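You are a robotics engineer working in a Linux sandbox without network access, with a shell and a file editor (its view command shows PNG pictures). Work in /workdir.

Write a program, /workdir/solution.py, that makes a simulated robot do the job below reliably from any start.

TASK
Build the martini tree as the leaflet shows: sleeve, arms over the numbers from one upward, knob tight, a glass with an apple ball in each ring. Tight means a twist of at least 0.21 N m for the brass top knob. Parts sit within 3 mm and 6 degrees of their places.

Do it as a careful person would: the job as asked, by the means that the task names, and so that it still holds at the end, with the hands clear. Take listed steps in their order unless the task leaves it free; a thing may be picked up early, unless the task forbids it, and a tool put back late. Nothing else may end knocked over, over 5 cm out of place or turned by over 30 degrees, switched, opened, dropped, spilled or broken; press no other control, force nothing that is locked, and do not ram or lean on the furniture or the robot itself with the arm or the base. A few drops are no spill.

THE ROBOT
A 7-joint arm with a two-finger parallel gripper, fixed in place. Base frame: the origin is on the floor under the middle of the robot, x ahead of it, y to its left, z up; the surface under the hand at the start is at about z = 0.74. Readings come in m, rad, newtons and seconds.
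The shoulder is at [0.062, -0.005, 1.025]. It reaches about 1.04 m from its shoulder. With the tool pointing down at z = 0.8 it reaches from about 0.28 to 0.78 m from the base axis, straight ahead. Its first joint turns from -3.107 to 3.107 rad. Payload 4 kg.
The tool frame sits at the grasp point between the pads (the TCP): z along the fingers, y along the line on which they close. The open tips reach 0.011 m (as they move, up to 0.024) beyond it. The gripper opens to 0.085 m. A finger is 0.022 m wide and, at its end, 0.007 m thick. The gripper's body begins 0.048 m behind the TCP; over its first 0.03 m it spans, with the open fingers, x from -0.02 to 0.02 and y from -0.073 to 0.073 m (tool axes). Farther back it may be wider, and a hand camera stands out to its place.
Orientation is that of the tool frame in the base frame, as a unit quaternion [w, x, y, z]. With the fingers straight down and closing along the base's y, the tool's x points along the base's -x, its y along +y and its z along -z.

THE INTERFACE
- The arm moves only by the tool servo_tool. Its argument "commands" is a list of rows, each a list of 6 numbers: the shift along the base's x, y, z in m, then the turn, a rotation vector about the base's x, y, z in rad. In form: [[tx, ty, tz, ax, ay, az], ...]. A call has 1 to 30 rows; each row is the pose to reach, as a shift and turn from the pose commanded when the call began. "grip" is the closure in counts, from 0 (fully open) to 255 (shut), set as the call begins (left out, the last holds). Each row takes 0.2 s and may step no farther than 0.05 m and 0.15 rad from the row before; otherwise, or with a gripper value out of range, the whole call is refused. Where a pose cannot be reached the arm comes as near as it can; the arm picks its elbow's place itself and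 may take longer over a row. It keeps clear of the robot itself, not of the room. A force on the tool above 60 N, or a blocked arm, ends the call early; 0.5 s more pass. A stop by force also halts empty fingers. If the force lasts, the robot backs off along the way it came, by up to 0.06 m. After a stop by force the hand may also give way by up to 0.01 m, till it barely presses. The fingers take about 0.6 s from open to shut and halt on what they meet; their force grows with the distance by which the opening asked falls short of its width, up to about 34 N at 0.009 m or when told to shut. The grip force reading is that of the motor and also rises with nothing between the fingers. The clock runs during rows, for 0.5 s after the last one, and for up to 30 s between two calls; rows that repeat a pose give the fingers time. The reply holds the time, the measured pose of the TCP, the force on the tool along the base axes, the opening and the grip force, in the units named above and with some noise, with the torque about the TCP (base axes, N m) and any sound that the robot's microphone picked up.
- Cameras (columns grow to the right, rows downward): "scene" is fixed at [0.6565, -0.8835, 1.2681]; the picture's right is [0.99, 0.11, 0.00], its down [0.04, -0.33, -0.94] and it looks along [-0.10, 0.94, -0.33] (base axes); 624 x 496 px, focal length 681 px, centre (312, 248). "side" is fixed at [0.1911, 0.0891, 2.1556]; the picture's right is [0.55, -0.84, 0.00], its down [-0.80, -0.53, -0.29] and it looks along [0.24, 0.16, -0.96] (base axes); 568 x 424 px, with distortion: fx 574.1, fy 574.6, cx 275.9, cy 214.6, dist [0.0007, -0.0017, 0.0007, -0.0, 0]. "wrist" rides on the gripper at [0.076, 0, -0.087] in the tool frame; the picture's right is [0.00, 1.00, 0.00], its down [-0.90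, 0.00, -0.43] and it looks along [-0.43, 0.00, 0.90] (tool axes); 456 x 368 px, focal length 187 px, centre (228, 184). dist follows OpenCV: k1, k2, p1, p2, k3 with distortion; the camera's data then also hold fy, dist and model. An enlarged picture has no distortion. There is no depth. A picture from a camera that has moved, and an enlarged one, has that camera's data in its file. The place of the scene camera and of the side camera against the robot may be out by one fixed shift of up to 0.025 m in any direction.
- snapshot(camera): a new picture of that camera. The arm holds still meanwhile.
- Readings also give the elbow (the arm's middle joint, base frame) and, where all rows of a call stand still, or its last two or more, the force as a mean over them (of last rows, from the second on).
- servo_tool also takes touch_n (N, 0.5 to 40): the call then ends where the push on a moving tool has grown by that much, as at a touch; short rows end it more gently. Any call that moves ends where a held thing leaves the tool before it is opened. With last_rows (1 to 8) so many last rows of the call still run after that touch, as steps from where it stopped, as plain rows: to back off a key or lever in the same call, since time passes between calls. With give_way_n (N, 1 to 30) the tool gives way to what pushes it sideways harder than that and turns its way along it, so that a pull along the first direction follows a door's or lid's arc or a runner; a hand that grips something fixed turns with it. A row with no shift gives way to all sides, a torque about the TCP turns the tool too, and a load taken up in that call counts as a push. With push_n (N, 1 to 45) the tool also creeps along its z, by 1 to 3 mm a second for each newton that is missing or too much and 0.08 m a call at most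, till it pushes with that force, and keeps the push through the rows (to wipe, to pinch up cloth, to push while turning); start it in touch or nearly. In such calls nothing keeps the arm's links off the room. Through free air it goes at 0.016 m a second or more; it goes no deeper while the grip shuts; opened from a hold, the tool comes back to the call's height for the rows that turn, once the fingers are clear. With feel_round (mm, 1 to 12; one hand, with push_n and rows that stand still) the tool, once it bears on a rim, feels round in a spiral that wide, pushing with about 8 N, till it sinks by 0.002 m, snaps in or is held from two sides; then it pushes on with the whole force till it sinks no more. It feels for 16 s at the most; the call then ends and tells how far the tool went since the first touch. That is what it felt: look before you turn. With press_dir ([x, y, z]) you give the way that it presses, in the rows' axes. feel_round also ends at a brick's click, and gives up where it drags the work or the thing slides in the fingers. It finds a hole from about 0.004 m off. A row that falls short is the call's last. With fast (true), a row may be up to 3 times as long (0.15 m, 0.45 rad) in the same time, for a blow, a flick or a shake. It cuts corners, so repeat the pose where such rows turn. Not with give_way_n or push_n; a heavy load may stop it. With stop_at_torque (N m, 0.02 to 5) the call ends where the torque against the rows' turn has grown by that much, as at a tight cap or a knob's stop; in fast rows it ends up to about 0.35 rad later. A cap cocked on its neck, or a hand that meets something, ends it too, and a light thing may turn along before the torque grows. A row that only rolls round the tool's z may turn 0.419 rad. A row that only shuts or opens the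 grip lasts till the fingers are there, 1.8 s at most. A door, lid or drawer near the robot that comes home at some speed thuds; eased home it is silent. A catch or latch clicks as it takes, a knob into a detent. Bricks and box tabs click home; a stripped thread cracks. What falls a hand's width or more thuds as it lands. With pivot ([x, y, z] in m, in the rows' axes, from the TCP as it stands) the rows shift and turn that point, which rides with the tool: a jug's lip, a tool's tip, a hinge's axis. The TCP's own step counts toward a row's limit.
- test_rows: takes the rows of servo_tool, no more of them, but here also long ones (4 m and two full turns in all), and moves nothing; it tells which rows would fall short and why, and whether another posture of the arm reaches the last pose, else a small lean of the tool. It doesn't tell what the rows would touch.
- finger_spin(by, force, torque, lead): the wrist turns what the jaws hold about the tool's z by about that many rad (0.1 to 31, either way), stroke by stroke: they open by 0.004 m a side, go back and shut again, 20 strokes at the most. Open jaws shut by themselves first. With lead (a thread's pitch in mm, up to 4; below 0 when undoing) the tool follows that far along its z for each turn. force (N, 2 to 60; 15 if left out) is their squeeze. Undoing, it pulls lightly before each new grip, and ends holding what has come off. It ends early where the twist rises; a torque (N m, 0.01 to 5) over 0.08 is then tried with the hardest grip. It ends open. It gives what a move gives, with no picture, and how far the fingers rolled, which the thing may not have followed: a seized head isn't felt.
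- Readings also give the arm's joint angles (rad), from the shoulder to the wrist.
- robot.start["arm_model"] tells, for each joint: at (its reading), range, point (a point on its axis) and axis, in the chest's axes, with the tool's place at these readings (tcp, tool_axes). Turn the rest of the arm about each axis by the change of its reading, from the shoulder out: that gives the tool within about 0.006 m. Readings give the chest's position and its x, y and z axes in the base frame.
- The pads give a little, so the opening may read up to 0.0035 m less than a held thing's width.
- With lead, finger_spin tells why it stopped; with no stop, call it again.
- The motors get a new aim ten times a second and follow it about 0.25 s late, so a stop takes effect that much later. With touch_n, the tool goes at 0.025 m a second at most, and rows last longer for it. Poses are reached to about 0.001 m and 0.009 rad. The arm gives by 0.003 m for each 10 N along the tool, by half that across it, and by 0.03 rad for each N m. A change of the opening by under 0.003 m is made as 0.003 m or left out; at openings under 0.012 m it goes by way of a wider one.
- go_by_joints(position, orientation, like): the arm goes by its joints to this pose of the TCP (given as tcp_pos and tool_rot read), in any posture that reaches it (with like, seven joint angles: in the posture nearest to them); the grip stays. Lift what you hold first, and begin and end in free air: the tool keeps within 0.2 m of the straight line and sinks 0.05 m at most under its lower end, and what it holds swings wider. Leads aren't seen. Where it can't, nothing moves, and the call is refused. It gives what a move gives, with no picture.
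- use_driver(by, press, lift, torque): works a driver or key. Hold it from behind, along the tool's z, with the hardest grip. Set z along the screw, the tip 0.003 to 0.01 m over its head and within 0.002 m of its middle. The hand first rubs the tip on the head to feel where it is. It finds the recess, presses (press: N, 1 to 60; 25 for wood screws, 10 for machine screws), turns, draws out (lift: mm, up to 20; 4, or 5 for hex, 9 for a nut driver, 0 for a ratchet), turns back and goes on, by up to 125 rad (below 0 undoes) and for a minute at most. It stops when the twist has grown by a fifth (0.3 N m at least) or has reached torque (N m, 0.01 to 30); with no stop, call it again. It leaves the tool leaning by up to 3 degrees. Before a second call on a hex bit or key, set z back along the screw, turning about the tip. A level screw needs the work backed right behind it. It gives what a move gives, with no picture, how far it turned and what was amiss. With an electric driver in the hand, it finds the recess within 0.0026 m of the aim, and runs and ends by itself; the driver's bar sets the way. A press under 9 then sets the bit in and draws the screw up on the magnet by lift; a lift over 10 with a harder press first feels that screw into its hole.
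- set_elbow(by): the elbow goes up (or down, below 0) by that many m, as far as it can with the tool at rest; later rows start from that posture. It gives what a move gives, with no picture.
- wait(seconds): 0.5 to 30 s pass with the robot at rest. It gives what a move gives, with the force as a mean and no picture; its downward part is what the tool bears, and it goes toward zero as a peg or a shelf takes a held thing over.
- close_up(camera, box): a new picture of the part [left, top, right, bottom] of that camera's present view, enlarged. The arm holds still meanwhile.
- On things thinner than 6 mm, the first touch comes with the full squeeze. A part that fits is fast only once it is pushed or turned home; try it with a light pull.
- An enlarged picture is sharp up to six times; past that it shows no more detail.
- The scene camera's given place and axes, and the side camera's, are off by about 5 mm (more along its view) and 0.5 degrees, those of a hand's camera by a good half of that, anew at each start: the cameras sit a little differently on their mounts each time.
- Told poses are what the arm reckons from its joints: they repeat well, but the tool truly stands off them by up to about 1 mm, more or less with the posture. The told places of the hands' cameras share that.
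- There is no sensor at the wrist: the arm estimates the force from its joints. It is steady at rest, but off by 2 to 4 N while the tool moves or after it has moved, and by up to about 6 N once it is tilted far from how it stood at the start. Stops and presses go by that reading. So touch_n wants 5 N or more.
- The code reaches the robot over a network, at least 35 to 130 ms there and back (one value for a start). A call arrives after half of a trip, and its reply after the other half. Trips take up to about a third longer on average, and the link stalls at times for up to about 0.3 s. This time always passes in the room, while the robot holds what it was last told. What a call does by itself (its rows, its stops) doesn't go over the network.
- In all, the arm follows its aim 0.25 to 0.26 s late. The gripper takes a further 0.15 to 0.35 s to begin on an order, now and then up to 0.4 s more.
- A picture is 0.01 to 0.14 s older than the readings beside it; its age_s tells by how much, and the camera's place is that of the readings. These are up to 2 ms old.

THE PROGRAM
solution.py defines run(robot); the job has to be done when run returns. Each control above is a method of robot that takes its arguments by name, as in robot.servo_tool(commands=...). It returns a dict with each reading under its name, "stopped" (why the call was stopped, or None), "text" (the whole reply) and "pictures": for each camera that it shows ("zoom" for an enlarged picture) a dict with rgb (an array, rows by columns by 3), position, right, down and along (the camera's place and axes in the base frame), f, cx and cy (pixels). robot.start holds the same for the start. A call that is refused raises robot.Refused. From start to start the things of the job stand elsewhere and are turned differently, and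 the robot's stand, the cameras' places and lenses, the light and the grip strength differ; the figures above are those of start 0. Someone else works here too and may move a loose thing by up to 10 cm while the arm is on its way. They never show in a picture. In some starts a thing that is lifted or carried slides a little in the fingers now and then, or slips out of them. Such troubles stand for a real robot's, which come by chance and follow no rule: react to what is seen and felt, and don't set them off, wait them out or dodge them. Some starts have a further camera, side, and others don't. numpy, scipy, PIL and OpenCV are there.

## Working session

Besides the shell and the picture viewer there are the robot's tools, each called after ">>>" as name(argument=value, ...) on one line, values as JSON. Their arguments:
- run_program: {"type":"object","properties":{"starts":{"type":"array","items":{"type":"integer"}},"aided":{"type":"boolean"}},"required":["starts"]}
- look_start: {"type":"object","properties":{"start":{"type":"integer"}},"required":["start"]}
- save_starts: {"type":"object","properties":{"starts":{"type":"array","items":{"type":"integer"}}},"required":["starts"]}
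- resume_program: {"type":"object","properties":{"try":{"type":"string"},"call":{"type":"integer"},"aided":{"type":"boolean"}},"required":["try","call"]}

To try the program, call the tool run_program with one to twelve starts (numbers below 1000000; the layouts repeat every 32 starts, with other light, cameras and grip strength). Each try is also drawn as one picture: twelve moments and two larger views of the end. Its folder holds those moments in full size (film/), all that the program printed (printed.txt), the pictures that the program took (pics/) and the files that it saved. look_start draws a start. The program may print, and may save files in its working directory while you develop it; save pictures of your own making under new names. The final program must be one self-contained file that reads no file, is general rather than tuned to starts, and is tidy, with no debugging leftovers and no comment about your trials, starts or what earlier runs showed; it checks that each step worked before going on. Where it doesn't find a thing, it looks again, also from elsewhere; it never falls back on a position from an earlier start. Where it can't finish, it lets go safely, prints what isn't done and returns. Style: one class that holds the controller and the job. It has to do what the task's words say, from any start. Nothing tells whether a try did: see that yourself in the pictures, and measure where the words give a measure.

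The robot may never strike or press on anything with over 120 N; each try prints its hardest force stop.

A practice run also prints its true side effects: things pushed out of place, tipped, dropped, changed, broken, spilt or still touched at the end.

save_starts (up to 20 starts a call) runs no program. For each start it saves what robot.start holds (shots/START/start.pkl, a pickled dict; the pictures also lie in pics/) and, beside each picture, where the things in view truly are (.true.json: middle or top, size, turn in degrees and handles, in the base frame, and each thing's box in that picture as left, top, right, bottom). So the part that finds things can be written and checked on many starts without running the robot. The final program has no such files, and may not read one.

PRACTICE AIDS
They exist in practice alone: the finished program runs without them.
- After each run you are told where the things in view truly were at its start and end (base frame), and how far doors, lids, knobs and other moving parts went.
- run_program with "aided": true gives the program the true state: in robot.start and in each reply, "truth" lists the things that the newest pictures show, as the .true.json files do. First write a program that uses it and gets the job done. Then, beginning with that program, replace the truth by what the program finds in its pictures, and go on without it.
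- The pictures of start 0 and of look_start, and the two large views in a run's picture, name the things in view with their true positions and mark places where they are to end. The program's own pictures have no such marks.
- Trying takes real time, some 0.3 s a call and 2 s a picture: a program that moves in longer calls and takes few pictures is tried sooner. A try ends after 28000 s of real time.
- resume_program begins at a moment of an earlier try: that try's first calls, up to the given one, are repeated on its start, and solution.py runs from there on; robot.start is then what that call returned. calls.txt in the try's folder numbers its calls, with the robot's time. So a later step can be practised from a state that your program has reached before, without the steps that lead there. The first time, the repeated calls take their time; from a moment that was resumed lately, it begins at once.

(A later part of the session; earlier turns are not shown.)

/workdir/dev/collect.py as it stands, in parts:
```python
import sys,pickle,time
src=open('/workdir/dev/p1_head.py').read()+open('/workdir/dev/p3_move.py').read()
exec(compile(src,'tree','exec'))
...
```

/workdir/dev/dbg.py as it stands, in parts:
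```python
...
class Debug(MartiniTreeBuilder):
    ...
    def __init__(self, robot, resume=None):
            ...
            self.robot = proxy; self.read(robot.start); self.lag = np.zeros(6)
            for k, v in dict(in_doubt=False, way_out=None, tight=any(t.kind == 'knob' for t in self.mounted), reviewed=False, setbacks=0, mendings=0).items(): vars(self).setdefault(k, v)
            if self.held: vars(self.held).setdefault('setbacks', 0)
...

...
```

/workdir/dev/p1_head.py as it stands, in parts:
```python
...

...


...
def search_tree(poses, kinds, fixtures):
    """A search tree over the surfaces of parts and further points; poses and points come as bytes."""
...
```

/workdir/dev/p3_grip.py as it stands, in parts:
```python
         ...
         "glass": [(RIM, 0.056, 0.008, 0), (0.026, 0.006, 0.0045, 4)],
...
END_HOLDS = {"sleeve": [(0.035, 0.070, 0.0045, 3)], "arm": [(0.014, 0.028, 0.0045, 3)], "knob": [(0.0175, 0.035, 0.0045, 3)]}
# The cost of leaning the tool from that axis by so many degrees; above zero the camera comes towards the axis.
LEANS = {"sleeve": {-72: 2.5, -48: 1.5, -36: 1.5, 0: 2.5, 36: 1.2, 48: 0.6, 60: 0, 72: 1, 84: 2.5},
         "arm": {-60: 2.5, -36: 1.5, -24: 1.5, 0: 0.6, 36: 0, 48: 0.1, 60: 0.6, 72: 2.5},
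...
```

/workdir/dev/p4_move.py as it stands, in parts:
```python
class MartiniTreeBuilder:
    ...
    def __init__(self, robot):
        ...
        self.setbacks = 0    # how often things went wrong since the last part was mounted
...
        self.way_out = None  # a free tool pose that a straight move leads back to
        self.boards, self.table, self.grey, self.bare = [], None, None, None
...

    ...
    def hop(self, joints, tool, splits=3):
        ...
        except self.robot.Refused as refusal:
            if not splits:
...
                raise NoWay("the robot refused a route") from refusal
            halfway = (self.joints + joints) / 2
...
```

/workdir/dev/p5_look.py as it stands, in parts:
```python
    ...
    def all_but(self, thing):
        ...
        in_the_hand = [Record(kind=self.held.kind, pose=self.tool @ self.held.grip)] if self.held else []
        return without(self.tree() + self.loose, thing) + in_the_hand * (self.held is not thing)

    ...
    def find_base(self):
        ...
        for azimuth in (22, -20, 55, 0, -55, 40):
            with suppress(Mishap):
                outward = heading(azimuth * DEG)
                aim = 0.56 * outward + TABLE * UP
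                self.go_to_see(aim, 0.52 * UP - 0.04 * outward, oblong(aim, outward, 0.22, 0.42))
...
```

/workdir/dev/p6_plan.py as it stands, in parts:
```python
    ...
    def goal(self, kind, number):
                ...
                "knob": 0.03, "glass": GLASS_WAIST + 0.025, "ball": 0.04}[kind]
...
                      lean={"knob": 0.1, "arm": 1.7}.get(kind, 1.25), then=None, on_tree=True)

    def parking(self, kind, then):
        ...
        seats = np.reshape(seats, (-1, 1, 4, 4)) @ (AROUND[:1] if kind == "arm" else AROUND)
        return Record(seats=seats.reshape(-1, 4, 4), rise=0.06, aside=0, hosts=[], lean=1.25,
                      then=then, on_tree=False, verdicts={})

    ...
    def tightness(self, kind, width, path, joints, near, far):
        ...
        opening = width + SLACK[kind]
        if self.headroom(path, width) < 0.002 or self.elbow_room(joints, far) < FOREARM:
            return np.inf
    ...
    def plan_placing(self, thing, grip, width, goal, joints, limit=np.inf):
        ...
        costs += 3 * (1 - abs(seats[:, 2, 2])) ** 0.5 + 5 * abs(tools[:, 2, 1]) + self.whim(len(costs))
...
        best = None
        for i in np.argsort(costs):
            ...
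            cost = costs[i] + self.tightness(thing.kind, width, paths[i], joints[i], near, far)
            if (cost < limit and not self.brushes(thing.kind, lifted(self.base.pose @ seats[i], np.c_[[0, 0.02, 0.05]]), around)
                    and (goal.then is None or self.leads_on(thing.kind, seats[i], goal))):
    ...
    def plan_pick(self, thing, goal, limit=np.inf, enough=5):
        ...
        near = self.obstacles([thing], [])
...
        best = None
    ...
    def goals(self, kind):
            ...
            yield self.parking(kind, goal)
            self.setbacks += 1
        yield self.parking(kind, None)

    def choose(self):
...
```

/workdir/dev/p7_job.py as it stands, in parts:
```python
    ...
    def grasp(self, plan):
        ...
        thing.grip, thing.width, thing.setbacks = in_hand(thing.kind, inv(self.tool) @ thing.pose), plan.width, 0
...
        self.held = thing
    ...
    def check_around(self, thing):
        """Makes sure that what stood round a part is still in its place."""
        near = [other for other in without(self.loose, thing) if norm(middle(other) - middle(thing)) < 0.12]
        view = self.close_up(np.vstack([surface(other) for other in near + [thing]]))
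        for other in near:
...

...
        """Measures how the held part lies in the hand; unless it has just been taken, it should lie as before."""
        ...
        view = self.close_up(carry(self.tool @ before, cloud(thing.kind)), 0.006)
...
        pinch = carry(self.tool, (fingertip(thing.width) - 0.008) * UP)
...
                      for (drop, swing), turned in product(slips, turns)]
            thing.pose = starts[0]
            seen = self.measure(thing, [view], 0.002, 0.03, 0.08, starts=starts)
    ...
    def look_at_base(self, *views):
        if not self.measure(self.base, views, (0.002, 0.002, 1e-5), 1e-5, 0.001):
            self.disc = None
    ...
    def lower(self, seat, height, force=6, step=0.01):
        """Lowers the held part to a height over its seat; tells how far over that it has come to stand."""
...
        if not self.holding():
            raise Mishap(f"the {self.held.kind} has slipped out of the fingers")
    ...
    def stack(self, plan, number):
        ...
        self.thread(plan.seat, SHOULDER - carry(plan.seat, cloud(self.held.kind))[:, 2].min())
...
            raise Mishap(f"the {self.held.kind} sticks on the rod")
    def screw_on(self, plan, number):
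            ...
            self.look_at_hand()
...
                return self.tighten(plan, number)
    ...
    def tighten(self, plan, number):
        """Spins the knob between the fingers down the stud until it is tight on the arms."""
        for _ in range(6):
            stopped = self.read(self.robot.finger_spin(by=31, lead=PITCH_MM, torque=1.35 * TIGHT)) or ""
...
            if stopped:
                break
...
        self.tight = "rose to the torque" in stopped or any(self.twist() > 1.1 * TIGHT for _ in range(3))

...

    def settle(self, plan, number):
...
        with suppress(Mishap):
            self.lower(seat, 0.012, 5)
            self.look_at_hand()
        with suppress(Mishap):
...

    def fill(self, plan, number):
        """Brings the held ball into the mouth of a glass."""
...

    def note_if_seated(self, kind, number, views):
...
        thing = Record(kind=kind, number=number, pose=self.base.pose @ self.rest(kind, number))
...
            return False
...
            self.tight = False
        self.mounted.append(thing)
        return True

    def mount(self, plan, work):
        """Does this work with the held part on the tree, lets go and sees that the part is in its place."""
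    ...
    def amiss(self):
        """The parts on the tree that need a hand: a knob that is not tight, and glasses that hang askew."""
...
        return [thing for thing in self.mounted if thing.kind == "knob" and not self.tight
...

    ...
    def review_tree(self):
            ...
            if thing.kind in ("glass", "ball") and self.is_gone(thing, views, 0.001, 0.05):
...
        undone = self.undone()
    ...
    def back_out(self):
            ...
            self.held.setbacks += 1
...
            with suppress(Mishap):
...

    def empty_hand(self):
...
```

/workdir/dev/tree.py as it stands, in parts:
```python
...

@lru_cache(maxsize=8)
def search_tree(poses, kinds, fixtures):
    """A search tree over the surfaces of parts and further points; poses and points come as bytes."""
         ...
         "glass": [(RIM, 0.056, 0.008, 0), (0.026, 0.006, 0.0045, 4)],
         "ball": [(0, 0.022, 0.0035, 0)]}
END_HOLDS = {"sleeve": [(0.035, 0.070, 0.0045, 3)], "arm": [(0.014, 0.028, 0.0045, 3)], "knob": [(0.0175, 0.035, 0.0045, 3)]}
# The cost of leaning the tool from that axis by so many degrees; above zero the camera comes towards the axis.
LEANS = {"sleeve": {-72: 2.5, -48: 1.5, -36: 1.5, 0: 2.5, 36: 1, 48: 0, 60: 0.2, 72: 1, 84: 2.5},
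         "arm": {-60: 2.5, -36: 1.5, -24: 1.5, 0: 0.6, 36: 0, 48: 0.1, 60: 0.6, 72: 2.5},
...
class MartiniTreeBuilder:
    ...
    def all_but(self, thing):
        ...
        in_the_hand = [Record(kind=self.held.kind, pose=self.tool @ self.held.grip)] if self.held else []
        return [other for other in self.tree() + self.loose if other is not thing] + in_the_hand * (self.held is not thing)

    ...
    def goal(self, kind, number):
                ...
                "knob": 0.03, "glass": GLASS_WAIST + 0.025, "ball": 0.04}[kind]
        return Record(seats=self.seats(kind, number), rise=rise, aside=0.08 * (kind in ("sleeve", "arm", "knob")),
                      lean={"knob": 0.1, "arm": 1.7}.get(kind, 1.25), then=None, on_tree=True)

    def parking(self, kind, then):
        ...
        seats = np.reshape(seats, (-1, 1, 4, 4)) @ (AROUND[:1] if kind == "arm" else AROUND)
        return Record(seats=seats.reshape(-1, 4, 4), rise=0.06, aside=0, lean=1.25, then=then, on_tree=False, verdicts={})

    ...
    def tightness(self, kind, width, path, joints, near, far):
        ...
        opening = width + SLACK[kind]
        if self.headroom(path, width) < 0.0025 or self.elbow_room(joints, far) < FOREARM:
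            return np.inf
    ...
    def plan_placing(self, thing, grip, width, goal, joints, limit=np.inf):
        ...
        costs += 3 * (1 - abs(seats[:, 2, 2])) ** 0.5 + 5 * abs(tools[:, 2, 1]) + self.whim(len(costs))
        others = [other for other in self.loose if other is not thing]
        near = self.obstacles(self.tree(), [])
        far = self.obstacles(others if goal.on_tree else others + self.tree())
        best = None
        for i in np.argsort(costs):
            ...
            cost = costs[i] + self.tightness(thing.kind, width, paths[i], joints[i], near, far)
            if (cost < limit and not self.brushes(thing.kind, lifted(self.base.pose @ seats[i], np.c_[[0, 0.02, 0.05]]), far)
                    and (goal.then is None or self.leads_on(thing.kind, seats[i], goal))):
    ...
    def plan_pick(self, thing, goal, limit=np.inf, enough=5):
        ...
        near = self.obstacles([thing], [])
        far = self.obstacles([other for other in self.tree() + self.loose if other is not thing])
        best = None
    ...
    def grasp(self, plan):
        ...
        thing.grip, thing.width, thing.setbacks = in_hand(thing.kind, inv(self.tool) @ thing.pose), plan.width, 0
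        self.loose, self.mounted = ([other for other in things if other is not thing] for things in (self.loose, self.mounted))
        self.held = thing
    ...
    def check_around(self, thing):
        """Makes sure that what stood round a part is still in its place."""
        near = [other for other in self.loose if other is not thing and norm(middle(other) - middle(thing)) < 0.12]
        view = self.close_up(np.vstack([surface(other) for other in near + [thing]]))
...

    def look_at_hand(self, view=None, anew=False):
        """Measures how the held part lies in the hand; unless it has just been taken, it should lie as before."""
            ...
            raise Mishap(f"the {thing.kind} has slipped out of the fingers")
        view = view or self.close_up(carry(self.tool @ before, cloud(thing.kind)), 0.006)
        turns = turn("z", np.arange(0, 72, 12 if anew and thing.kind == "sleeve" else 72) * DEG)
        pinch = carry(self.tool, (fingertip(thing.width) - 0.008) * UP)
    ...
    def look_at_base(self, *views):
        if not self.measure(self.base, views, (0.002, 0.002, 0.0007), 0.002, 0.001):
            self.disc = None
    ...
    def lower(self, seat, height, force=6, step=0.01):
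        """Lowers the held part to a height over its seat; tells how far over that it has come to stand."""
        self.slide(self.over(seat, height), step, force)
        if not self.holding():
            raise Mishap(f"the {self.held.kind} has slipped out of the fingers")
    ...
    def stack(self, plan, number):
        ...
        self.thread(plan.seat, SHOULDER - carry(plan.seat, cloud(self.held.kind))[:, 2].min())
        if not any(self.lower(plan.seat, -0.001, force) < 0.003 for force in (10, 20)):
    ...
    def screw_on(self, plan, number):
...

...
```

```bash
cd /workdir && cat > /tmp/e4.py <<'EOF'
exec(open('/workdir/dev/ed.py').read())
# 1 base stays on the table
rep('p7_job.py', "(0.002, 0.002, 0.0007), 0.002, 0.001):", "(0.002, 0.002, 1e-5), 1e-5, 0.001):")
# 2 look_at_hand
span('p7_job.py', '        turns = turn("z", np.arange(0, 72', '            thing.pose = starts[0]',
'''        turns = turn("z", np.array([0, -12, 12, -24, 24, 36] if anew and thing.kind == "sleeve" else [0]) * DEG)
        pinch = carry(self.tool, (fingertip(thing.width) - 0.008) * UP)
        swings = [(0, angle) for angle in (0, -7, 7, -14, 14, -22, 22, -30, 30)] + [(angle, 0) for angle in (-5, 5, -10, 10)]
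        for slips in ([(0, (0, 0))], product((0, 0.005, 0.01), swings)):
            starts = [shifted(self.tool @ before @ turned, -drop * UP, self.tool[:3, :2] @ swing * DEG, pinch)
                      for (drop, swing), turned in product(slips, turns)]
''')
rep('p7_job.py', '''        with suppress(Mishap):
            self.look_at_hand(anew=True)
        self.lower(plan.seat, -0.001)''', '''        with suppress(Mishap):
            self.look_at_hand()
        self.lower(plan.seat, -0.001)''')
rep('p7_job.py', "def look_at_hand(self, view=None, anew=False):", "def look_at_hand(self, anew=False):")
rep('p7_job.py', "view = view or self.close_up(", "view = self.close_up(")
# 3 lower checks the hand's room with the grip as it is
rep('p7_job.py', '''        self.slide(self.over(seat, height), step, force)
''', '''        target, opening = self.over(seat, height), self.held.width + SLACK[self.held.kind]
        if self.clearance(between([self.tool, target], 0.006), opening, self.obstacles(), 0.001) <= 0:
            raise Mishap(f"the {self.held.kind} lies so in the fingers that the hand would touch something")
        self.slide(target, step, force)
''')
rep('p3_grip.py', "36: 1, 48: 0, 60: 0.2, 72: 1, 84: 2.5}", "36: 1.2, 48: 0.6, 60: 0, 72: 1, 84: 2.5}")
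# 4 the tree is kept at a distance too
rep('p6_plan.py', '''        return Record(seats=self.seats(kind, number), rise=rise, aside=0.08 * (kind in ("sleeve", "arm", "knob")),
                      lean={"knob": 0.1, "arm": 1.7}.get(kind, 1.25), then=None, on_tree=True)''',
'''        hosts = [self.part_on_tree(host, number) for host in {"glass": ["arm"], "ball": ["arm", "glass"]}.get(kind, [])]
        return Record(seats=self.seats(kind, number), rise=rise, aside=0 if hosts else 0.08, hosts=hosts,
                      lean={"knob": 0.1, "arm": 1.7}.get(kind, 1.25), then=None, on_tree=True)''')
rep('p6_plan.py', "rise=0.06, aside=0, lean=1.25, then=then, on_tree=False, verdicts={})", "rise=0.06, aside=0, hosts=[], lean=1.25,\n                      then=then, on_tree=False, verdicts={})")
rep('p6_plan.py', '''        others = [other for other in self.loose if other is not thing]
        near = self.obstacles(self.tree(), [])
        far = self.obstacles(others if goal.on_tree else others + self.tree())
''', '''        near = self.obstacles(goal.hosts, [])
        far = self.obstacles(without(self.tree() + self.loose, thing, *goal.hosts))
        around = self.obstacles(without(self.loose, thing)) if goal.on_tree else far
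''')
rep('p6_plan.py', "np.c_[[0, 0.02, 0.05]]), far)", "np.c_[[0, 0.02, 0.05]]), around)")
rep('p6_plan.py', "far = self.obstacles([other for other in self.tree() + self.loose if other is not thing])", "far = self.obstacles(without(self.tree() + self.loose, thing))")
rep('p5_look.py', "return [other for other in self.tree() + self.loose if other is not thing] + in_the_hand", "return without(self.tree() + self.loose, thing) + in_the_hand")
rep('p7_job.py', "self.loose, self.mounted = ([other for other in things if other is not thing] for things in (self.loose, self.mounted))", "self.loose, self.mounted = without(self.loose, thing), without(self.mounted, thing)")
rep('p7_job.py', "near = [other for other in self.loose if other is not thing and norm(", "near = [other for other in without(self.loose, thing) if norm(")
rep('p7_job.py', "self.mounted = [other for other in self.mounted if other is not thing]", "self.mounted = without(self.mounted, thing)")
rep('p1_head.py', '''@lru_cache(maxsize=8)
''', '''def without(things, *these):
    return [thing for thing in things if not any(thing is this for this in these)]


@lru_cache(maxsize=16)
''')
# 5 knob
rep('p7_job.py', "if self.lower(aim, -0.009, 6, 0.003) < 0.006:", "if self.lower(aim, -0.009, 6, 0.003) < 0.0055:")
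span('p7_job.py', '        heights = [self.height_over(self.rest("knob", number))]', '        self.tight = "rose to',
'''        for _ in range(6):
            stopped = self.read(self.robot.finger_spin(by=31, lead=PITCH_MM, torque=1.35 * TIGHT)) or ""
            self.way_out = lifted(self.tool, 0.05)
            if stopped:
                break
            self.slide(lifted(self.tool, -self.height_over(self.rest("knob", number))), touch=8)
''')
span('p7_job.py', '    def note_if_seated(', '    def mount(',
'''    def note_if_seated(self, kind, number, views):
        """Counts a part as mounted if the views show it in its place on the tree; a knob that stands higher is slack."""
        thing = Record(kind=kind, number=number, pose=self.base.pose @ self.rest(kind, number))
        starts = lifted(thing.pose, np.c_[[0, 0.004, 0.008, 0.012] if kind == "knob" else [0]])
        if not self.measure(thing, views, (0.001, 0.001, 0.0005), 0.05 if kind == "glass" else 0.003, starts=starts):
            return False
        if kind == "knob" and thing.pose[2, 3] > starts[0, 2, 3] + 0.0035:
            self.tight = False
        self.mounted.append(thing)
        return True

''')
# 6 glass
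span('p7_job.py', '    def settle(', '    def fill(',
'''    def settle(self, plan, number):
        """Sets the held glass upright into the ring round its stem; it is never drawn out again, as its foot may catch."""
        seat = min(self.seats("glass", number), key=lambda seat: norm(self.over(seat, 0) - self.tool))
        with suppress(Mishap):
            self.lower(seat, 0.012, 5)
            self.look_at_hand()
        with suppress(Mishap):
            if self.lower(seat, 0, 5, 0.004) > 0.004:
                self.lower(seat, 0, 7, 0.004)

''')
rep('p7_job.py', "if not any(self.lower(plan.seat, -0.001, force) < 0.003 for force in (10, 20)):", "if self.lower(plan.seat, -0.001, 10) > 0.003 and self.lower(plan.seat, -0.001, 20) > 0.008:")
rep('p7_job.py', '''        if self.way_out is not None:
            self.slide(self.way_out, 0.01, 20)
''', '''        if self.way_out is not None and self.slide(self.way_out, 0.01, 8 if self.held else 20) and self.held:
            with suppress(Mishap):
                self.let_go()  # it has caught on something
''')
rep('p7_job.py', '''        return [thing for thing in self.mounted if thing.kind == "knob" and not self.tight
                or thing.kind == "glass" and thing.pose[2, 2] < np.cos(ASKEW)]''',
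'''        askew = min(ASKEW + 0.5 * DEG * self.mendings, 6 * DEG)
        return [thing for thing in self.mounted if thing.kind == "knob" and not self.tight
                or thing.kind == "glass" and thing.pose[2, 2] < np.cos(askew)]''')
rep('p7_job.py', '''        self.setbacks += 1
        plan = self.plan_pick(thing, self.goal(thing.kind, thing.number))''', '''        self.setbacks += 1
        self.mendings += 1
        plan = self.plan_pick(thing, self.goal(thing.kind, thing.number))''')
rep('p4_move.py', '''        self.way_out = None  # a free''', '''        self.mendings = 0    # how often a part on the tree was taken hold of again
        self.way_out = None  # a free''')
rep('dbg.py', "reviewed=False, setbacks=0)", "reviewed=False, setbacks=0, mendings=0)")
# 7 ball
rep('p3_grip.py', '"ball": [(0, 0.022, 0.0035, 0)]}', '"ball": [(0, 0.022, 0.0035, 0), (0, 0.022, 0.002, 1)]}')
rep('p6_plan.py', "if self.headroom(path, width) < 0.0025 or", "if self.headroom(path, width) < 0.002 or")
# 8 escape
rep('p4_move.py', '''            if not splits:
                raise NoWay(''', '''            if not splits:
                if mast_distance(joints) > mast_distance(self.joints):  # from close by the mast only the servo leads away
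                    self.slide(tool, touch=10)
                raise NoWay(''')
EOF
python /tmp/e4.py && python dev/make.py; cat dev/t_b.py; cat dev/replay.py; cat dev/t_r.py; cat dev/t_drop.py
```

```text
exec(open('/workdir/dev/see.py').read().split("if __name__")[0])
import re
def refit(v,shift=0.002,tilt=0.03,yaw=0.05,reach=0.004,starts=None):
    return best_fit(v.kind,[v.before] if starts is None else starts,[v],np.r_[np.broadcast_to(shift,3),tilt,tilt,yaw],reach,v.others)
def sights(prefix,pat):
    for d in sorted(glob.glob(f'/workdir/runs/{prefix}*')):
        L=open(d+'/log.txt').read().splitlines()
        for i,l in enumerate(L):
            m=re.search(r'SEE (\d+) (\S+) ',l)
            if m and re.fullmatch(pat,m.group(2)): yield d.split('/')[-1],int(m.group(1)),m.group(2),l
if __name__=='__main__':
    last=None
    for r,n,name,l in sights(sys.argv[1],sys.argv[2]):
        v=seen(r+'/../'+r,n) if 0 else seen(r,n); a,k=v.args; f=refit(v,*a,**k)
        if r!=last: print('\n'+r[4:],end=': '); last=r
        print(f"{n}{'h'*('held' in name)} {v.score:.2f}>{f.score:.2f} z{v.after[2,3]*1000:.1f}>{f.pose[2,3]*1000:.1f} t{np.degrees(np.arccos(min(1,f.pose[2,2]))):.0f}",end='; ')
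# exec: load(run, ck) -> builder on the kinematic stand-in
exec(open('/workdir/dev/see.py').read().split("if __name__")[0]); exec(open('/workdir/dev/fake.py').read())
def at(run,n,verbose=False):
    st=pickle.load(open(glob.glob(f'/workdir/runs/{run}*/ck{n}.pkl')[0],'rb')); f=Fake(0,verbose); b=MartiniTreeBuilder(f); vars(b).update(st); b.t0=0
    f.q=b.joints.copy(); f.w=b.opening; b.watch_base=lambda *a,**k:None; b.log=lambda *a:None
    return b
exec(open('/workdir/dev/replay.py').read())
def show(plan):
    g=inv(plan.path[-1])@plan.thing.pose
    return f"{plan.thing.kind} cost {plan.cost:.1f} w{plan.width*1000:.0f} toolz {plan.path[-1][:3,2]} {'tree' if plan.placing.goal.on_tree else 'park'} seatz {plan.placing.seat[2,:3]} away {plan.away}"
for a in sys.argv[1:]:
    run,n=a.split(':'); b=at(run,n); due=b.undone()[0]
    print(run,n,due,[(t.kind,middle(t).round(3),t.pose[2,:3].round(2)) for t in b.loose if t.kind==due[0]],'base',b.base.pose[:3,3])
    b.setbacks=0; t=time.process_time()
    try: p=b.choose(); print('   ',show(p),f'{time.process_time()-t:.1f}s')
    except Mishap as e: print('   ',e,f'{time.process_time()-t:.1f}s')
exec(open('/workdir/dev/replay.py').read())
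import re
rng=np.random.default_rng(int(sys.argv[1])); N=int(sys.argv[2])
runs=['029_start8','029_start10','029_start21','029_start30','029_start2','029_start4']
cks={}
for r in runs:
    for l in open(f'/workdir/runs/{r}/log.txt'):
        m=re.search(r'CHECKPOINT ck(\d+) STEP (\w+) (\d) +real',l)
        if m and int(m.group(1))>80 and m.group(2)!='end': cks[r,m.group(2),m.group(3)]=int(m.group(1))
DROP={'arm':[(0,0,72),(0,0,72),(180,11,60),(90,-7,60),(-90,-7,60)],'sleeve':[(0,0,1),(0,90,36)],'glass':[(0,84,60),(0,180,1)],'ball':[(0,0,1)],'knob':[(0,0,1),(0,90,20),(0,77,20),(0,110,20),(0,138,16)]}
keys=list(cks); kinds=sys.argv[3].split(',') if len(sys.argv)>3 else list(KIT)
for trial in range(N):
    kind=kinds[trial%len(kinds)]; ks=[k for k in keys if k[1]==kind]; key=ks[rng.integers(len(ks))]
    b=at(key[0],cks[key]); b.setbacks=0
    if b.held or b.in_doubt: continue
    mine=[t for t in b.loose if t.kind==kind]
    if not mine: continue
    thing=mine[0]; b.loose=[t for t in b.loose if t.kind!=kind]+[thing]
    rests=resting_poses(kind,DROP); src=middle(thing)
    for _ in range(200):
        p=src+(b.base.pose[:3,3]-src)*rng.uniform(0,1)+rng.normal(0,0.08,3); p[2]=0
        thing.pose=pose(p)@rests[rng.integers(len(rests))]; s=surface(thing); g=b.ground(s)
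        if np.ptp(g)>0 and rng.random()<0.97: continue
        thing.pose=lifted(thing.pose,(g-s[:,2]).max())
        if b.obstacles([o for o in b.tree()+b.loose if o is not thing]).query(surface(thing))[0].min()>0.002 and within(b.table,surface(thing)).all(): break
    t=time.process_time(); chain=[]; start=f"{key} at {middle(thing).round(2)} r{norm(middle(thing)[:2]):.2f} dbase {norm((middle(thing)-b.base.pose[:3,3])[:2]):.2f} up{thing.pose[2,:3].round(1)}"
    pose0=thing.pose.copy()
    for hop in range(5):
        try: p=b.choose()
        except Mishap as e: chain.append('NONE'); break
        if p.placing.goal.on_tree: chain.append(f'tree{p.cost:.0f}'); break
        chain.append(f"{p.thing.kind}{'' if p.thing is thing else '*'}{p.cost:.0f}"); p.thing.pose=b.base.pose@p.placing.seat
    ok=chain[-1].startswith('tree')
    if not ok: pickle.dump((key[0],cks[key],kind,pose0),open(f'/tmp/drop_{sys.argv[1]}_{trial}.pkl','wb'))
    print('ok  ' if ok else f'FAIL{trial}',start,chain,f'{time.process_time()-t:.0f}s',flush=True)
```

```bash
cd /workdir && export OMP_NUM_THREADS=1 && cat dev/see.py | head -30; (timeout 500 python dev/t_b.py 030_start18 'glass|arm|base|ball' | fold -w 220 | head -40) 
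```

```text
#!/usr/bin/env python3
# see.py RUN n n n ... : montage of measure overlays (red: fitted)
exec(open('/workdir/dev/lib.py').read())
import pickle
def seen(run,n):
    d=pickle.load(open(glob.glob(f'/workdir/runs/{run}'+('/' if os.path.isdir(f'/workdir/runs/{run}') else '*/')+(f'see{int(n):03d}' if str(n).isdigit() else n)+'.pkl')[0],'rb')); d['image']=cv2.imdecode(d['image'],1).astype(np.float32); v=Record(**d); v.edges,v.noise=edge_field(v.image); v.planes=None
    v.others=[Record(kind=k,pose=p) for k,p in getattr(v,'others',[])]; return v
def overlay(v,frame=None,scale=1.0,kind=None,label=''):
    im=cv2.resize(bgr(v),None,fx=scale,fy=scale,interpolation=cv2.INTER_CUBIC); frame=v.after if frame is None else frame
    e=visible_outline(v,kind or v.kind,frame,v.others)
    for u in project(v,carry(frame,e[:,:3])): cv2.circle(im,(int(((u[0]+.5)*scale-.5)*8),int(((u[1]+.5)*scale-.5)*8)),8,(0,0,255),-1,cv2.LINE_AA,3)
    cv2.putText(im,label,(4,16),0,0.5,(255,0,0),1); return im
if __name__=='__main__':
    run=sys.argv[1]; ns=[]
    for a in sys.argv[2:]: ns+=list(range(int(a.split('-')[0]),int(a.split('-')[-1])+1))
    cols=4 if len(ns)>6 else 3 if len(ns)>2 else 2; sc={4:1.0,3:1.35,2:2.0}[cols]
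    mont([overlay(v,scale=sc,label=f'{n} {v.kind} {v.score:.2f}') for n in ns for v in [seen(run,n)]],cols)

start18: 5 0.81>0.56 z738.0>739.7 t0; 11 0.89>0.91 z740.2>739.3 t5; 12 0.90>0.89 z741.0>740.9 t5; 15 0.77>0.73 z738.7>738.4 t0; 18 0.78>0.78 z823.6>823.3 t0; 19 0.85>0.84 z746.7>746.7 t0; 20 0.85>0.86 z747.4>747.1 t1; 21
 0.86>0.86 z747.7>747.7 t1; 24 0.84>0.80 z739.7>738.8 t0; 27 0.83>0.82 z849.9>850.8 t1; 28 0.88>0.88 z748.1>747.7 t0; 29 0.88>0.87 z748.2>748.2 t0; 32 0.92>0.89 z740.0>739.6 t0; 35 0.91>0.90 z878.5>879.0 t1; 37 0.82>0.82
 z748.2>747.8 t0; 38 0.85>0.85 z747.9>747.9 t0; 41 0.85>0.77 z740.2>740.2 t0; 44 0.87>0.86 z907.2>907.6 t0; 45 0.85>0.85 z747.0>747.0 t1; 46 0.85>0.85 z747.9>747.7 t0; 49 0.84>0.81 z739.9>740.0 t0; 52 0.86>0.67 z934.5>93
5.2 t0; 57 0.81>0.72 z740.1>739.7 t0; 60 0.70>0.72 z740.5>740.2 t0; 61 0.81>0.79 z824.7>825.4 t0; 62 0.64>0.64 z850.9>850.7 t0; 63 0.74>0.48 z879.5>879.0 t1; 64 0.81>0.75 z907.3>907.3 t1; 65 0.70>0.69 z935.2>935.0 t1; 72
 0.85>0.86 z740.1>740.5 t0; 73 0.84>0.83 z823.5>824.3 t0; 74 0.68>0.62 z851.1>850.5 t0; 75 0.77>0.56 z879.4>879.2 t1; 76 0.79>0.75 z906.3>907.0 t0; 77 0.82>0.76 z935.0>934.8 t1; 78 0.23>0.19 z758.5>758.6 t3; 79 0.81>0.81
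 z747.9>747.9 t1; 80 0.78>0.77 z747.9>747.9 t0; 83 0.85>0.86 z823.7>823.6 t0; 86 0.67>0.66 z758.0>758.2 t1; 87 0.78>0.78 z748.4>748.6 t0; 88 0.79>0.79 z747.4>747.5 t0; 89 0.73>0.71 z747.8>747.8 t0; 92 0.81>0.80 z850.8>85
1.2 t0; 95 0.73>0.73 z785.5>785.6 t0; 96 0.87>0.86 z748.3>748.4 t0; 97 0.58>0.58 z758.6>758.6 t0; 98 0.68>0.68 z758.6>758.6 t0; 99 0.77>0.77 z747.5>747.9 t1; 100 0.76>0.75 z747.7>747.7 t0; 103 0.79>0.80 z879.5>879.5 t1; 
106 0.74>0.73 z813.5>813.6 t0; 107 0.71>0.70 z758.6>758.6 t0; 108 0.80>0.81 z747.8>748.4 t1; 109 0.67>0.67 z747.8>747.8 t0; 112 0.88>0.87 z906.0>906.4 t0; 115 0.82>0.81 z842.3>841.9 t1; 116 0.01>0.02 z764.0>763.4 t88; 11
7 0.86>0.86 z739.8>740.3 t0; 118 0.71>0.63 z822.8>823.3 t0; 119 0.53>0.57 z851.2>850.4 t0; 120 0.66>0.42 z879.2>879.1 t0; 121 0.66>0.60 z905.9>905.7 t0; 122 0.82>0.75 z934.6>934.6 t0; 123 0.66>0.72 z759.7>757.4 t2; 124 0
.69>0.75 z785.2>785.2 t1; 125 0.73>0.59 z814.2>813.4 t0; 126 0.66>0.58 z842.2>842.4 t1; 127 0.24>0.17 z869.7>869.9 t3; 128 0.65>0.73 z758.8>758.0 t1; 129 0.69>0.69 z758.3>758.3 t1; 134 0.05>0.05 z822.8>822.8 t0; 137 0.75
>0.75 z739.8>739.8 t1; 138 0.86>0.82 z739.9>740.0 t0; 139 0.82>0.84 z823.2>822.9 t0; 140 0.48>0.48 z851.3>851.3 t0; 141 0.59>0.17 z879.7>879.3 t0; 142 0.63>0.65 z906.4>906.0 t0; 143 0.78>0.76 z935.1>934.7 t0; 144 0.68>0.
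75 z784.4>784.5 t0; 145 0.68>0.64 z815.4>814.6 t1; 146 0.66>0.62 z842.9>842.4 t2; 147 0.22>0.21 z758.1>758.2 t2; 148 0.76>0.77 z739.9>739.6 t0; 149 0.61>0.62 z739.5>739.5 t0; 152 0.83>0.82 z823.5>823.2 t0; 155 0.70>0.70 
z757.2>757.5 t0; 156 0.64>0.62 z755.9>756.6 t82; 157 0.61>0.60 z756.1>755.8 t82; 160 0.78>0.77 z756.7>756.8 t83; 161 0.85>0.85 z756.8>756.9 t83; 162 0.67>0.68 z757.1>758.1 t84; 165 0.86>0.86 z935.2>935.2 t0; 168 0.75>0.7
4 z869.5>869.7 t0; 169 0.85>0.86 z740.2>739.9 t0; 170 0.67>0.79 z823.5>823.8 t0; 171 0.50>0.49 z852.0>851.7 t0; 172 0.60>0.16 z880.0>880.1 t0; 173 0.63>0.65 z906.9>906.7 t0; 174 0.69>0.64 z935.8>935.6 t0; 175 0.71>0.78 z
785.9>785.0 t1; 176 0.69>0.60 z815.1>815.4 t1; 177 0.66>0.62 z841.9>843.0 t1; 178 0.61>0.67 z759.6>758.0 t1; 179 0.70>0.78 z870.6>870.0 t1; 180 0.35>0.04 z823.0>823.0 t0; 181 -0.01>-0.01 z849.4>849.5 t0; 182 0.12>-0.06 z
878.5>878.5 t0; 183 0.16>0.14 z905.3>905.4 t0; 184 0.05>-0.14 z934.1>934.1 t0; 185 0.72>0.70 z758.7>759.3 t0; 186 0.77>0.77 z751.3>751.3 t0; 187 0.77>0.76 z749.9>750.1 t0; 188 0.76>0.76 z750.0>749.9 t0; 191 0.61>0.61 z75
7.8>758.0 t1; 192 0.77>0.76 z821.4>821.6 t0; 193 0.74>0.74 z758.7>758.7 t0; 194 0.76>0.76 z758.2>758.6 t0; 195 0.76>0.76 z757.9>758.0 t0; 198 0.74>0.73 z785.7>785.7 t0; 199 0.76>0.74 z849.3>849.4 t0; 200 0.77>0.76 z758.6
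>758.7 t0; 201 0.76>0.76 z751.3>751.3 t0; 202 0.75>0.75 z757.9>758.3 t0; 203 0.75>0.75 z757.8>757.8 t0; 206 0.73>0.73 z814.0>814.1 t2; 207 0.75>0.73 z878.0>877.6 t0; 208 0.75>0.74 z757.9>758.1 t0; 209 0.75>0.75 z757.8>75
7.8 t0; 212 0.67>0.65 z841.5>841.5 t2; 213 0.74>0.71 z904.8>905.1 t0; 214 0.77>0.77 z751.0>751.0 t0; 215 0.75>0.75 z751.1>751.2 t0; 218 0.71>0.73 z869.2>869.3 t0; 219 0.71>0.70 z932.7>932.9 t0; 220 0.86>0.88 z739.5>740.3
 t0; 221 0.62>0.60 z823.1>822.8 t0; 222 0.47>0.56 z851.3>851.2 t0; 223 0.59>0.12 z879.5>879.3 t0; 224 0.60>0.65 z906.4>906.2 t0; 225 0.68>0.66 z935.2>935.0 t0; 226 0.70>0.83 z784.1>785.4 t1; 227 0.74>0.63 z814.5>813.2 t2
; 228 0.76>0.72 z842.3>841.2 t1; 229 0.75>0.72 z758.3>757.8 t3; 230 0.77>0.77 z870.6>868.3 t1; 231 0.68>0.73 z822.0>820.6 t0; 232 0.71>0.65 z850.7>848.7 t0; 233 0.62>0.39 z879.0>877.3 t0; 234 0.75>0.62 z906.1>905.0 t0; 2
35 0.59>0.53 z935.3>932.5 t0; 
```

```bash
cd /workdir && export OMP_NUM_THREADS=1 && dev/lg 030_start11 0 2000 | grep -E "SEE (99|10[0-9]) |MISHAP" ; grep -h "CHECKPOINT.*STEP" runs/030_start19/log.txt | awk '{print $4,$6,$7,$8}' | tr '\n' ';'
```

```text
 318 462.5 MISHAP the knob has slid in the fingers
 329 481.1 MISHAP the knob is not where it was let go
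 490 884.6 SEE 99 glass 0.82 d[ 0. -0. -0.3] r[-0.4 0.4 0.2] at[593.8 136.5 747.6] tilt 0.7
 493 888.6 SEE 100 glass 0.76 d[ 0. -0. 0.1] r[-0.1 0. 0. ] at[593.8 136.4 747.8] tilt 0.8
 497 894.3 SEE 101 glass(held) 0.30 NOT THERE d[0. 0. 0.] r[0. 0. 0.] at[594.3 136.6 827.9] tilt 0.8
 497 894.3 SEE 102 glass(held) 0.33 NOT THERE d[0. 0. 0.] r[0. 0. 0.] at[594.3 136.6 827.9] tilt 0.8
 497 894.3 MISHAP cannot make out the glass in the hand
 505 904.9 SEE 103 glass(held) 0.38 d[0.2 0.2 2. ] r[-2. 2.3 0.3] at[643.1 299.6 886.4] tilt 3.3
 505 904.9 SEE 104 glass(held) 0.35 NOT THERE d[0. 0. 0.] r[0. 0. 0.] at[645. 301.1 884.3] tilt 0.3
 505 904.9 MISHAP cannot make out the glass in the hand
 511 914.6 SEE 105 glass(held) 0.29 NOT THERE d[0. 0. 0.] r[0. 0. 0.] at[645.9 301.3 884.4] tilt 0.2
 511 914.6 SEE 106 glass(held) 0.35 NOT THERE d[0. 0. 0.] r[0. 0. 0.] at[645.9 301.3 884.4] tilt 0.2
 511 914.6 MISHAP cannot make out the glass in the hand
 520 928.4 SEE 107 glass(held) 0.27 NOT THERE d[0. 0. 0.] r[0. 0. 0.] at[221.5 633.6 800.2] tilt 0.1
 520 928.4 SEE 108 glass(held) 0.33 NOT THERE d[0. 0. 0.] r[0. 0. 0.] at[221.5 633.6 800.2] tilt 0.1
 524 936.5 SEE 109 glass 0.09 NOT THERE d[0. 0. 0.] r[0. 0. 0.] at[221.6 633.2 739. ] tilt 0.1
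 524 936.5 MISHAP the glass is not where it was let go
ck0 sleeve 0 real;ck18 sleeve 0 real;ck88 sleeve 0 real;ck105 sleeve 0 held;ck122 arm 0 real;ck138 arm 0 held;ck155 arm 1 real;ck172 arm 1 held;ck185 arm 1 held;ck194 arm 1 real;ck208 arm 1 held;ck223 arm 2 real;ck238 arm 2 held;ck254 arm 3 real;ck271 arm 3 held;ck290 arm 4 real;ck307 arm 4 held;ck324 knob 0 real;ck340 knob 0 held;ck359 glass 0 real;ck371 glass 0 real;ck385 glass 0 held;ck401 glass 1 real;ck417 glass 1 held;ck434 glass 2 real;ck449 glass 2 held;ck464 glass 3 real;ck479 glass 3 held;ck494 glass 4 real;ck509 glass 4 held;ck517 glass 4 real;ck532 glass 4 held;ck548 ball 0 real;ck560 ball 0 real;ck574 ball 0 held;ck584 ball 1 real;ck601 ball 1 held;ck612 ball 2 real;ck628 ball 2 held;ck638 ball 3 real;ck653 ball 3 held;ck663 ball 4 real;ck678 ball 4 held;ck690 end 0 real;
```

```bash
cd /workdir && export OMP_NUM_THREADS=1 && cat > dev/t_a.py <<'EOF'
exec(open('/workdir/dev/see.py').read().split("if __name__")[0])
ims=[]
for n in (101,103,105,107):
    v=seen('030_start11',n); t=time.process_time()
    pinch=carry(v.tool,(fingertip(0.056)-0.008)*UP)
    swings = [(0, angle) for angle in (0, -7, 7, -14, 14, -22, 22, -30, 30)] + [(angle, 0) for angle in (-5, 5, -10, 10)]
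    starts=[shifted(v.before,-drop*UP,v.tool[:3,:2]@swing*DEG,pinch) for drop,swing in product((0,.005,.01),swings)]
    f=best_fit('glass',starts,[v],np.array([.002]*3+[.03,.03,.08]),0.004,v.others)
    d=difference(inv(v.tool)@v.before,inv(v.tool)@f.pose)
    print(n,f'{f.score:.2f}',d[:3]*1000,d[3:]/DEG,f'{time.process_time()-t:.1f}s')
    ims+= [overlay(v,v.before,1.0,label=f'{n} before'),overlay(v,f.pose,1.0,label=f'{n} {f.score:.2f}')]
mont(ims,4)
EOF
python dev/t_a.py
```

```text
101 0.57 [-0.735  5.91  -2.027] [-5.068 -0.582  0.1  ] 2.1s
103 0.61 [ 0.625 10.283 -3.485] [-7.985 -0.194  0.265] 2.3s
105 0.58 [ 1.239 11.82  -3.323] [-7.91  -0.165  0.201] 2.3s
107 0.61 [-1.228 12.816 -3.038] [-7.78  -0.547  0.322] 1.7s
```

View /workdir/dev/t.png

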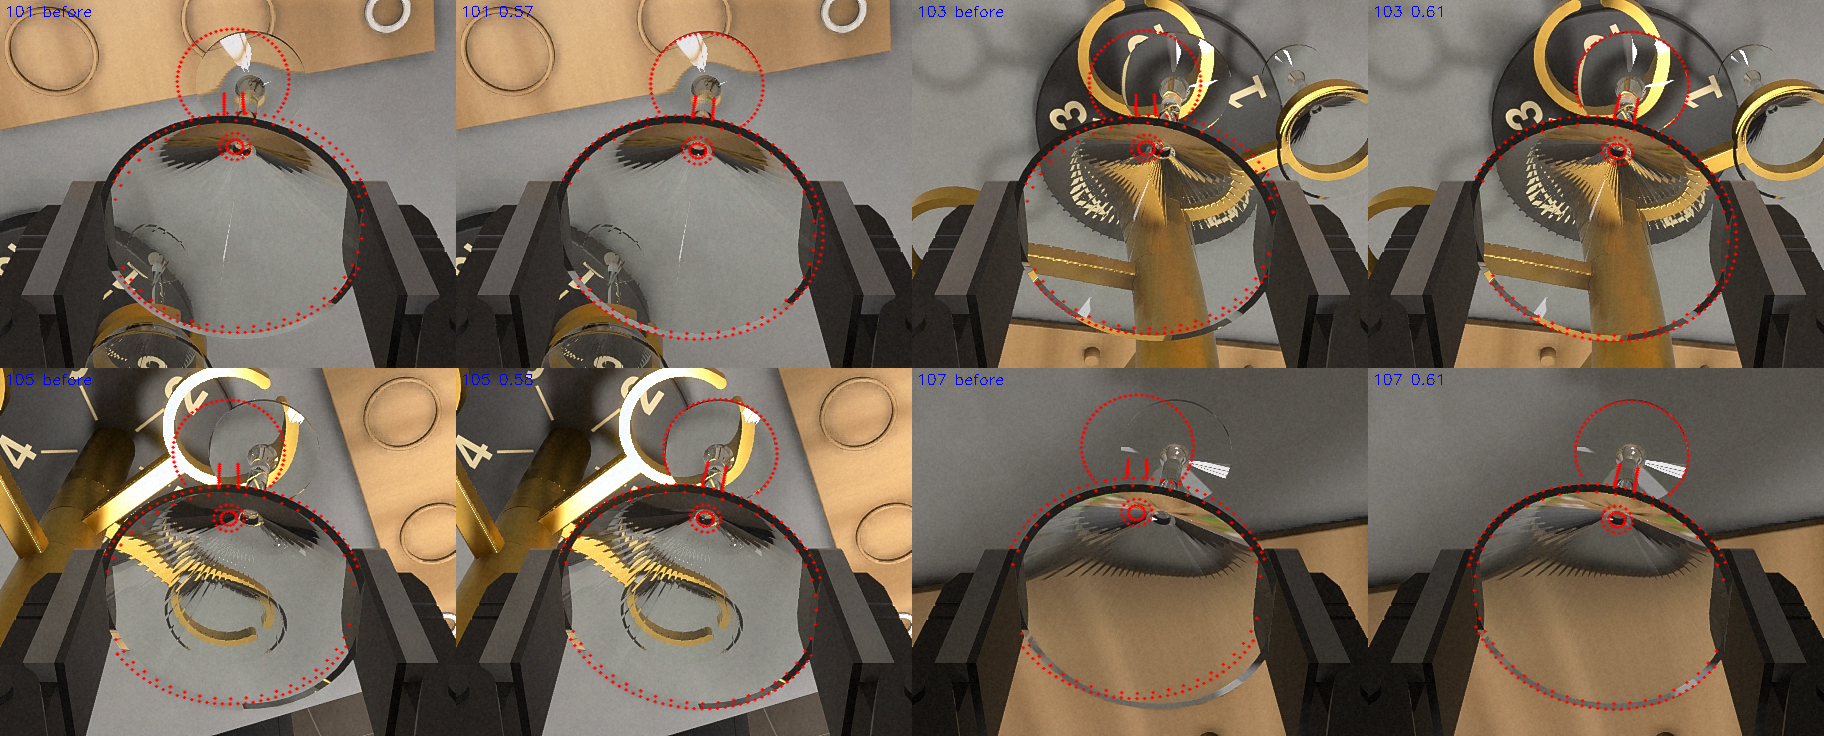

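```bash
cd /workdir && export OMP_NUM_THREADS=1 && timeout 500 python dev/t_r.py 030_start19:88 030_start19:122 030_start19:290 030_start19:324 030_start19:371 030_start19:434 030_start19:517 030_start19:560 030_start19:612 030_start19:663 2>&1 | grep -v "^030" 
```

```text
    sleeve cost 2.0 w28 toolz [ 0.76 -0.41 -0.5 ] tree seatz [0. 0. 1.] away [-0. -0.  1.] 1.6s
    arm cost 2.1 w28 toolz [-0.37  0.65 -0.67] tree seatz [0. 0. 1.] away [0. 0. 1.] 8.4s
    arm cost 1.8 w28 toolz [-0.14  0.15 -0.98] tree seatz [0. 0. 1.] away [-0. -0.  1.] 0.5s
    knob cost 0.7 w30 toolz [ 0.01 -0.   -1.  ] tree seatz [0. 0. 1.] away [-0.01  0.    1.  ] 0.0s
    glass cost 0.6 w56 toolz [-0.    0.01 -1.  ] tree seatz [0. 0. 1.] away [ 0.   -0.01  1.  ] 0.8s
    glass cost 0.3 w56 toolz [ 0.  0. -1.] tree seatz [0. 0. 1.] away [-0. -0.  1.] 0.4s
    glass cost 3.1 w56 toolz [ 0.51  0.56 -0.65] tree seatz [0. 0. 1.] away [-0.22  0.13  0.97] 0.4s
    ball cost 0.5 w22 toolz [ 0.02 -0.02 -1.  ] tree seatz [0. 0. 1.] away [-0. -0.  1.] 1.3s
    ball cost 0.2 w22 toolz [-0.    0.01 -1.  ] tree seatz [0. 0. 1.] away [-0. -0.  1.] 0.6s
    ball cost 0.9 w22 toolz [-0.01  0.01 -1.  ] tree seatz [-0.26  0.    0.97] away [ 0.   -0.01  1.  ] 0.4s
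```

```bash
cd /workdir && export OMP_NUM_THREADS=1 && cat > dev/t_s.py <<'EOF'
# t_s.py RUN...: redo every stored survey of these runs with the present search, compare with the log
exec(open('/workdir/dev/replay.py').read())
import re
for run in sys.argv[1:]:
    d=f'/workdir/runs/{run}/'; L=open(d+'log.txt').read().splitlines()
    cks=sorted(int(m.group(1)) for l in L for m in [re.search(r'CHECKPOINT ck(\d+)',l)] if m)
    stock=[(int(l.split()[0]),l) for l in L if ' STOCK ' in l]
    for n,l in stock:
        ck=next((c for c in cks if c>=n),None)
        if ck is None: continue
        b=at(run,ck); old=b.loose
        views=[seen(run,os.path.basename(f)[:-4]) for f in sorted(glob.glob(d+f'surv{n}_*.pkl'))]
        b.held=None; t=time.process_time(); new=b.take_stock(views,[],1)
        same=[x for x in new if any(o.kind==x.kind and norm(middle(o)-middle(x))<0.004 for o in old)]
        extra=without(new,*same); lost=[o for o in old if not any(o.kind==x.kind and norm(middle(o)-middle(x))<0.004 for x in new)]
        f=lambda ts:' '.join(f'{x.kind}{x.score:.2f}{(middle(x)*1000).round()}' for x in ts)
        print(run,n,f'{time.process_time()-t:.0f}s same {len(same)} min',{k:round(float(min([x.score for x in same if x.kind==k],default=9)),2) for k in KIT if any(x.kind==k for x in same)},'| extra',f(extra),'| lost',f(lost),flush=True)
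EOF
timeout 560 python dev/t_s.py 030_start11 030_start13 030_start15 030_start18
```

```text
030_start11 88 27s same 17 min {'arm': 0.78, 'sleeve': 0.85, 'glass': 0.65, 'ball': 0.77, 'knob': 0.81} | extra  | lost 
030_start11 406 15s same 11 min {'glass': 0.62, 'ball': 0.74, 'knob': 0.83} | extra  | lost 
030_start11 601 10s same 9 min {'glass': 0.62, 'ball': 0.74} | extra  | lost 
030_start13 88 31s same 17 min {'arm': 0.89, 'sleeve': 0.94, 'glass': 0.63, 'ball': 0.68, 'knob': 0.87} | extra  | lost 
030_start13 247 38s same 17 min {'arm': 0.87, 'sleeve': 0.84, 'glass': 0.56, 'ball': 0.65, 'knob': 0.87} | extra  | lost 
030_start13 676 13s same 8 min {'glass': 0.56, 'ball': 0.59} | extra  | lost 
030_start15 88 24s same 17 min {'arm': 0.84, 'sleeve': 0.83, 'glass': 0.56, 'ball': 0.67, 'knob': 0.84} | extra  | lost 
030_start15 204 31s same 17 min {'arm': 0.83, 'sleeve': 0.81, 'glass': 0.59, 'ball': 0.6, 'knob': 0.8} | extra  | lost 
030_start15 515 15s same 11 min {'glass': 0.58, 'ball': 0.57, 'knob': 0.9} | extra  | lost 
030_start18 88 27s same 17 min {'arm': 0.8, 'sleeve': 0.79, 'glass': 0.62, 'ball': 0.76, 'knob': 0.81} | extra  | lost 
030_start18 405 13s same 9 min {'glass': 0.66, 'ball': 0.74} | extra glass0.49[688. 562. 768.] | lost glass0.49[683. 557. 765.]
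030_start18 652 11s same 6 min {'glass': 0.57, 'ball': 0.69} | extra  | lost 
```

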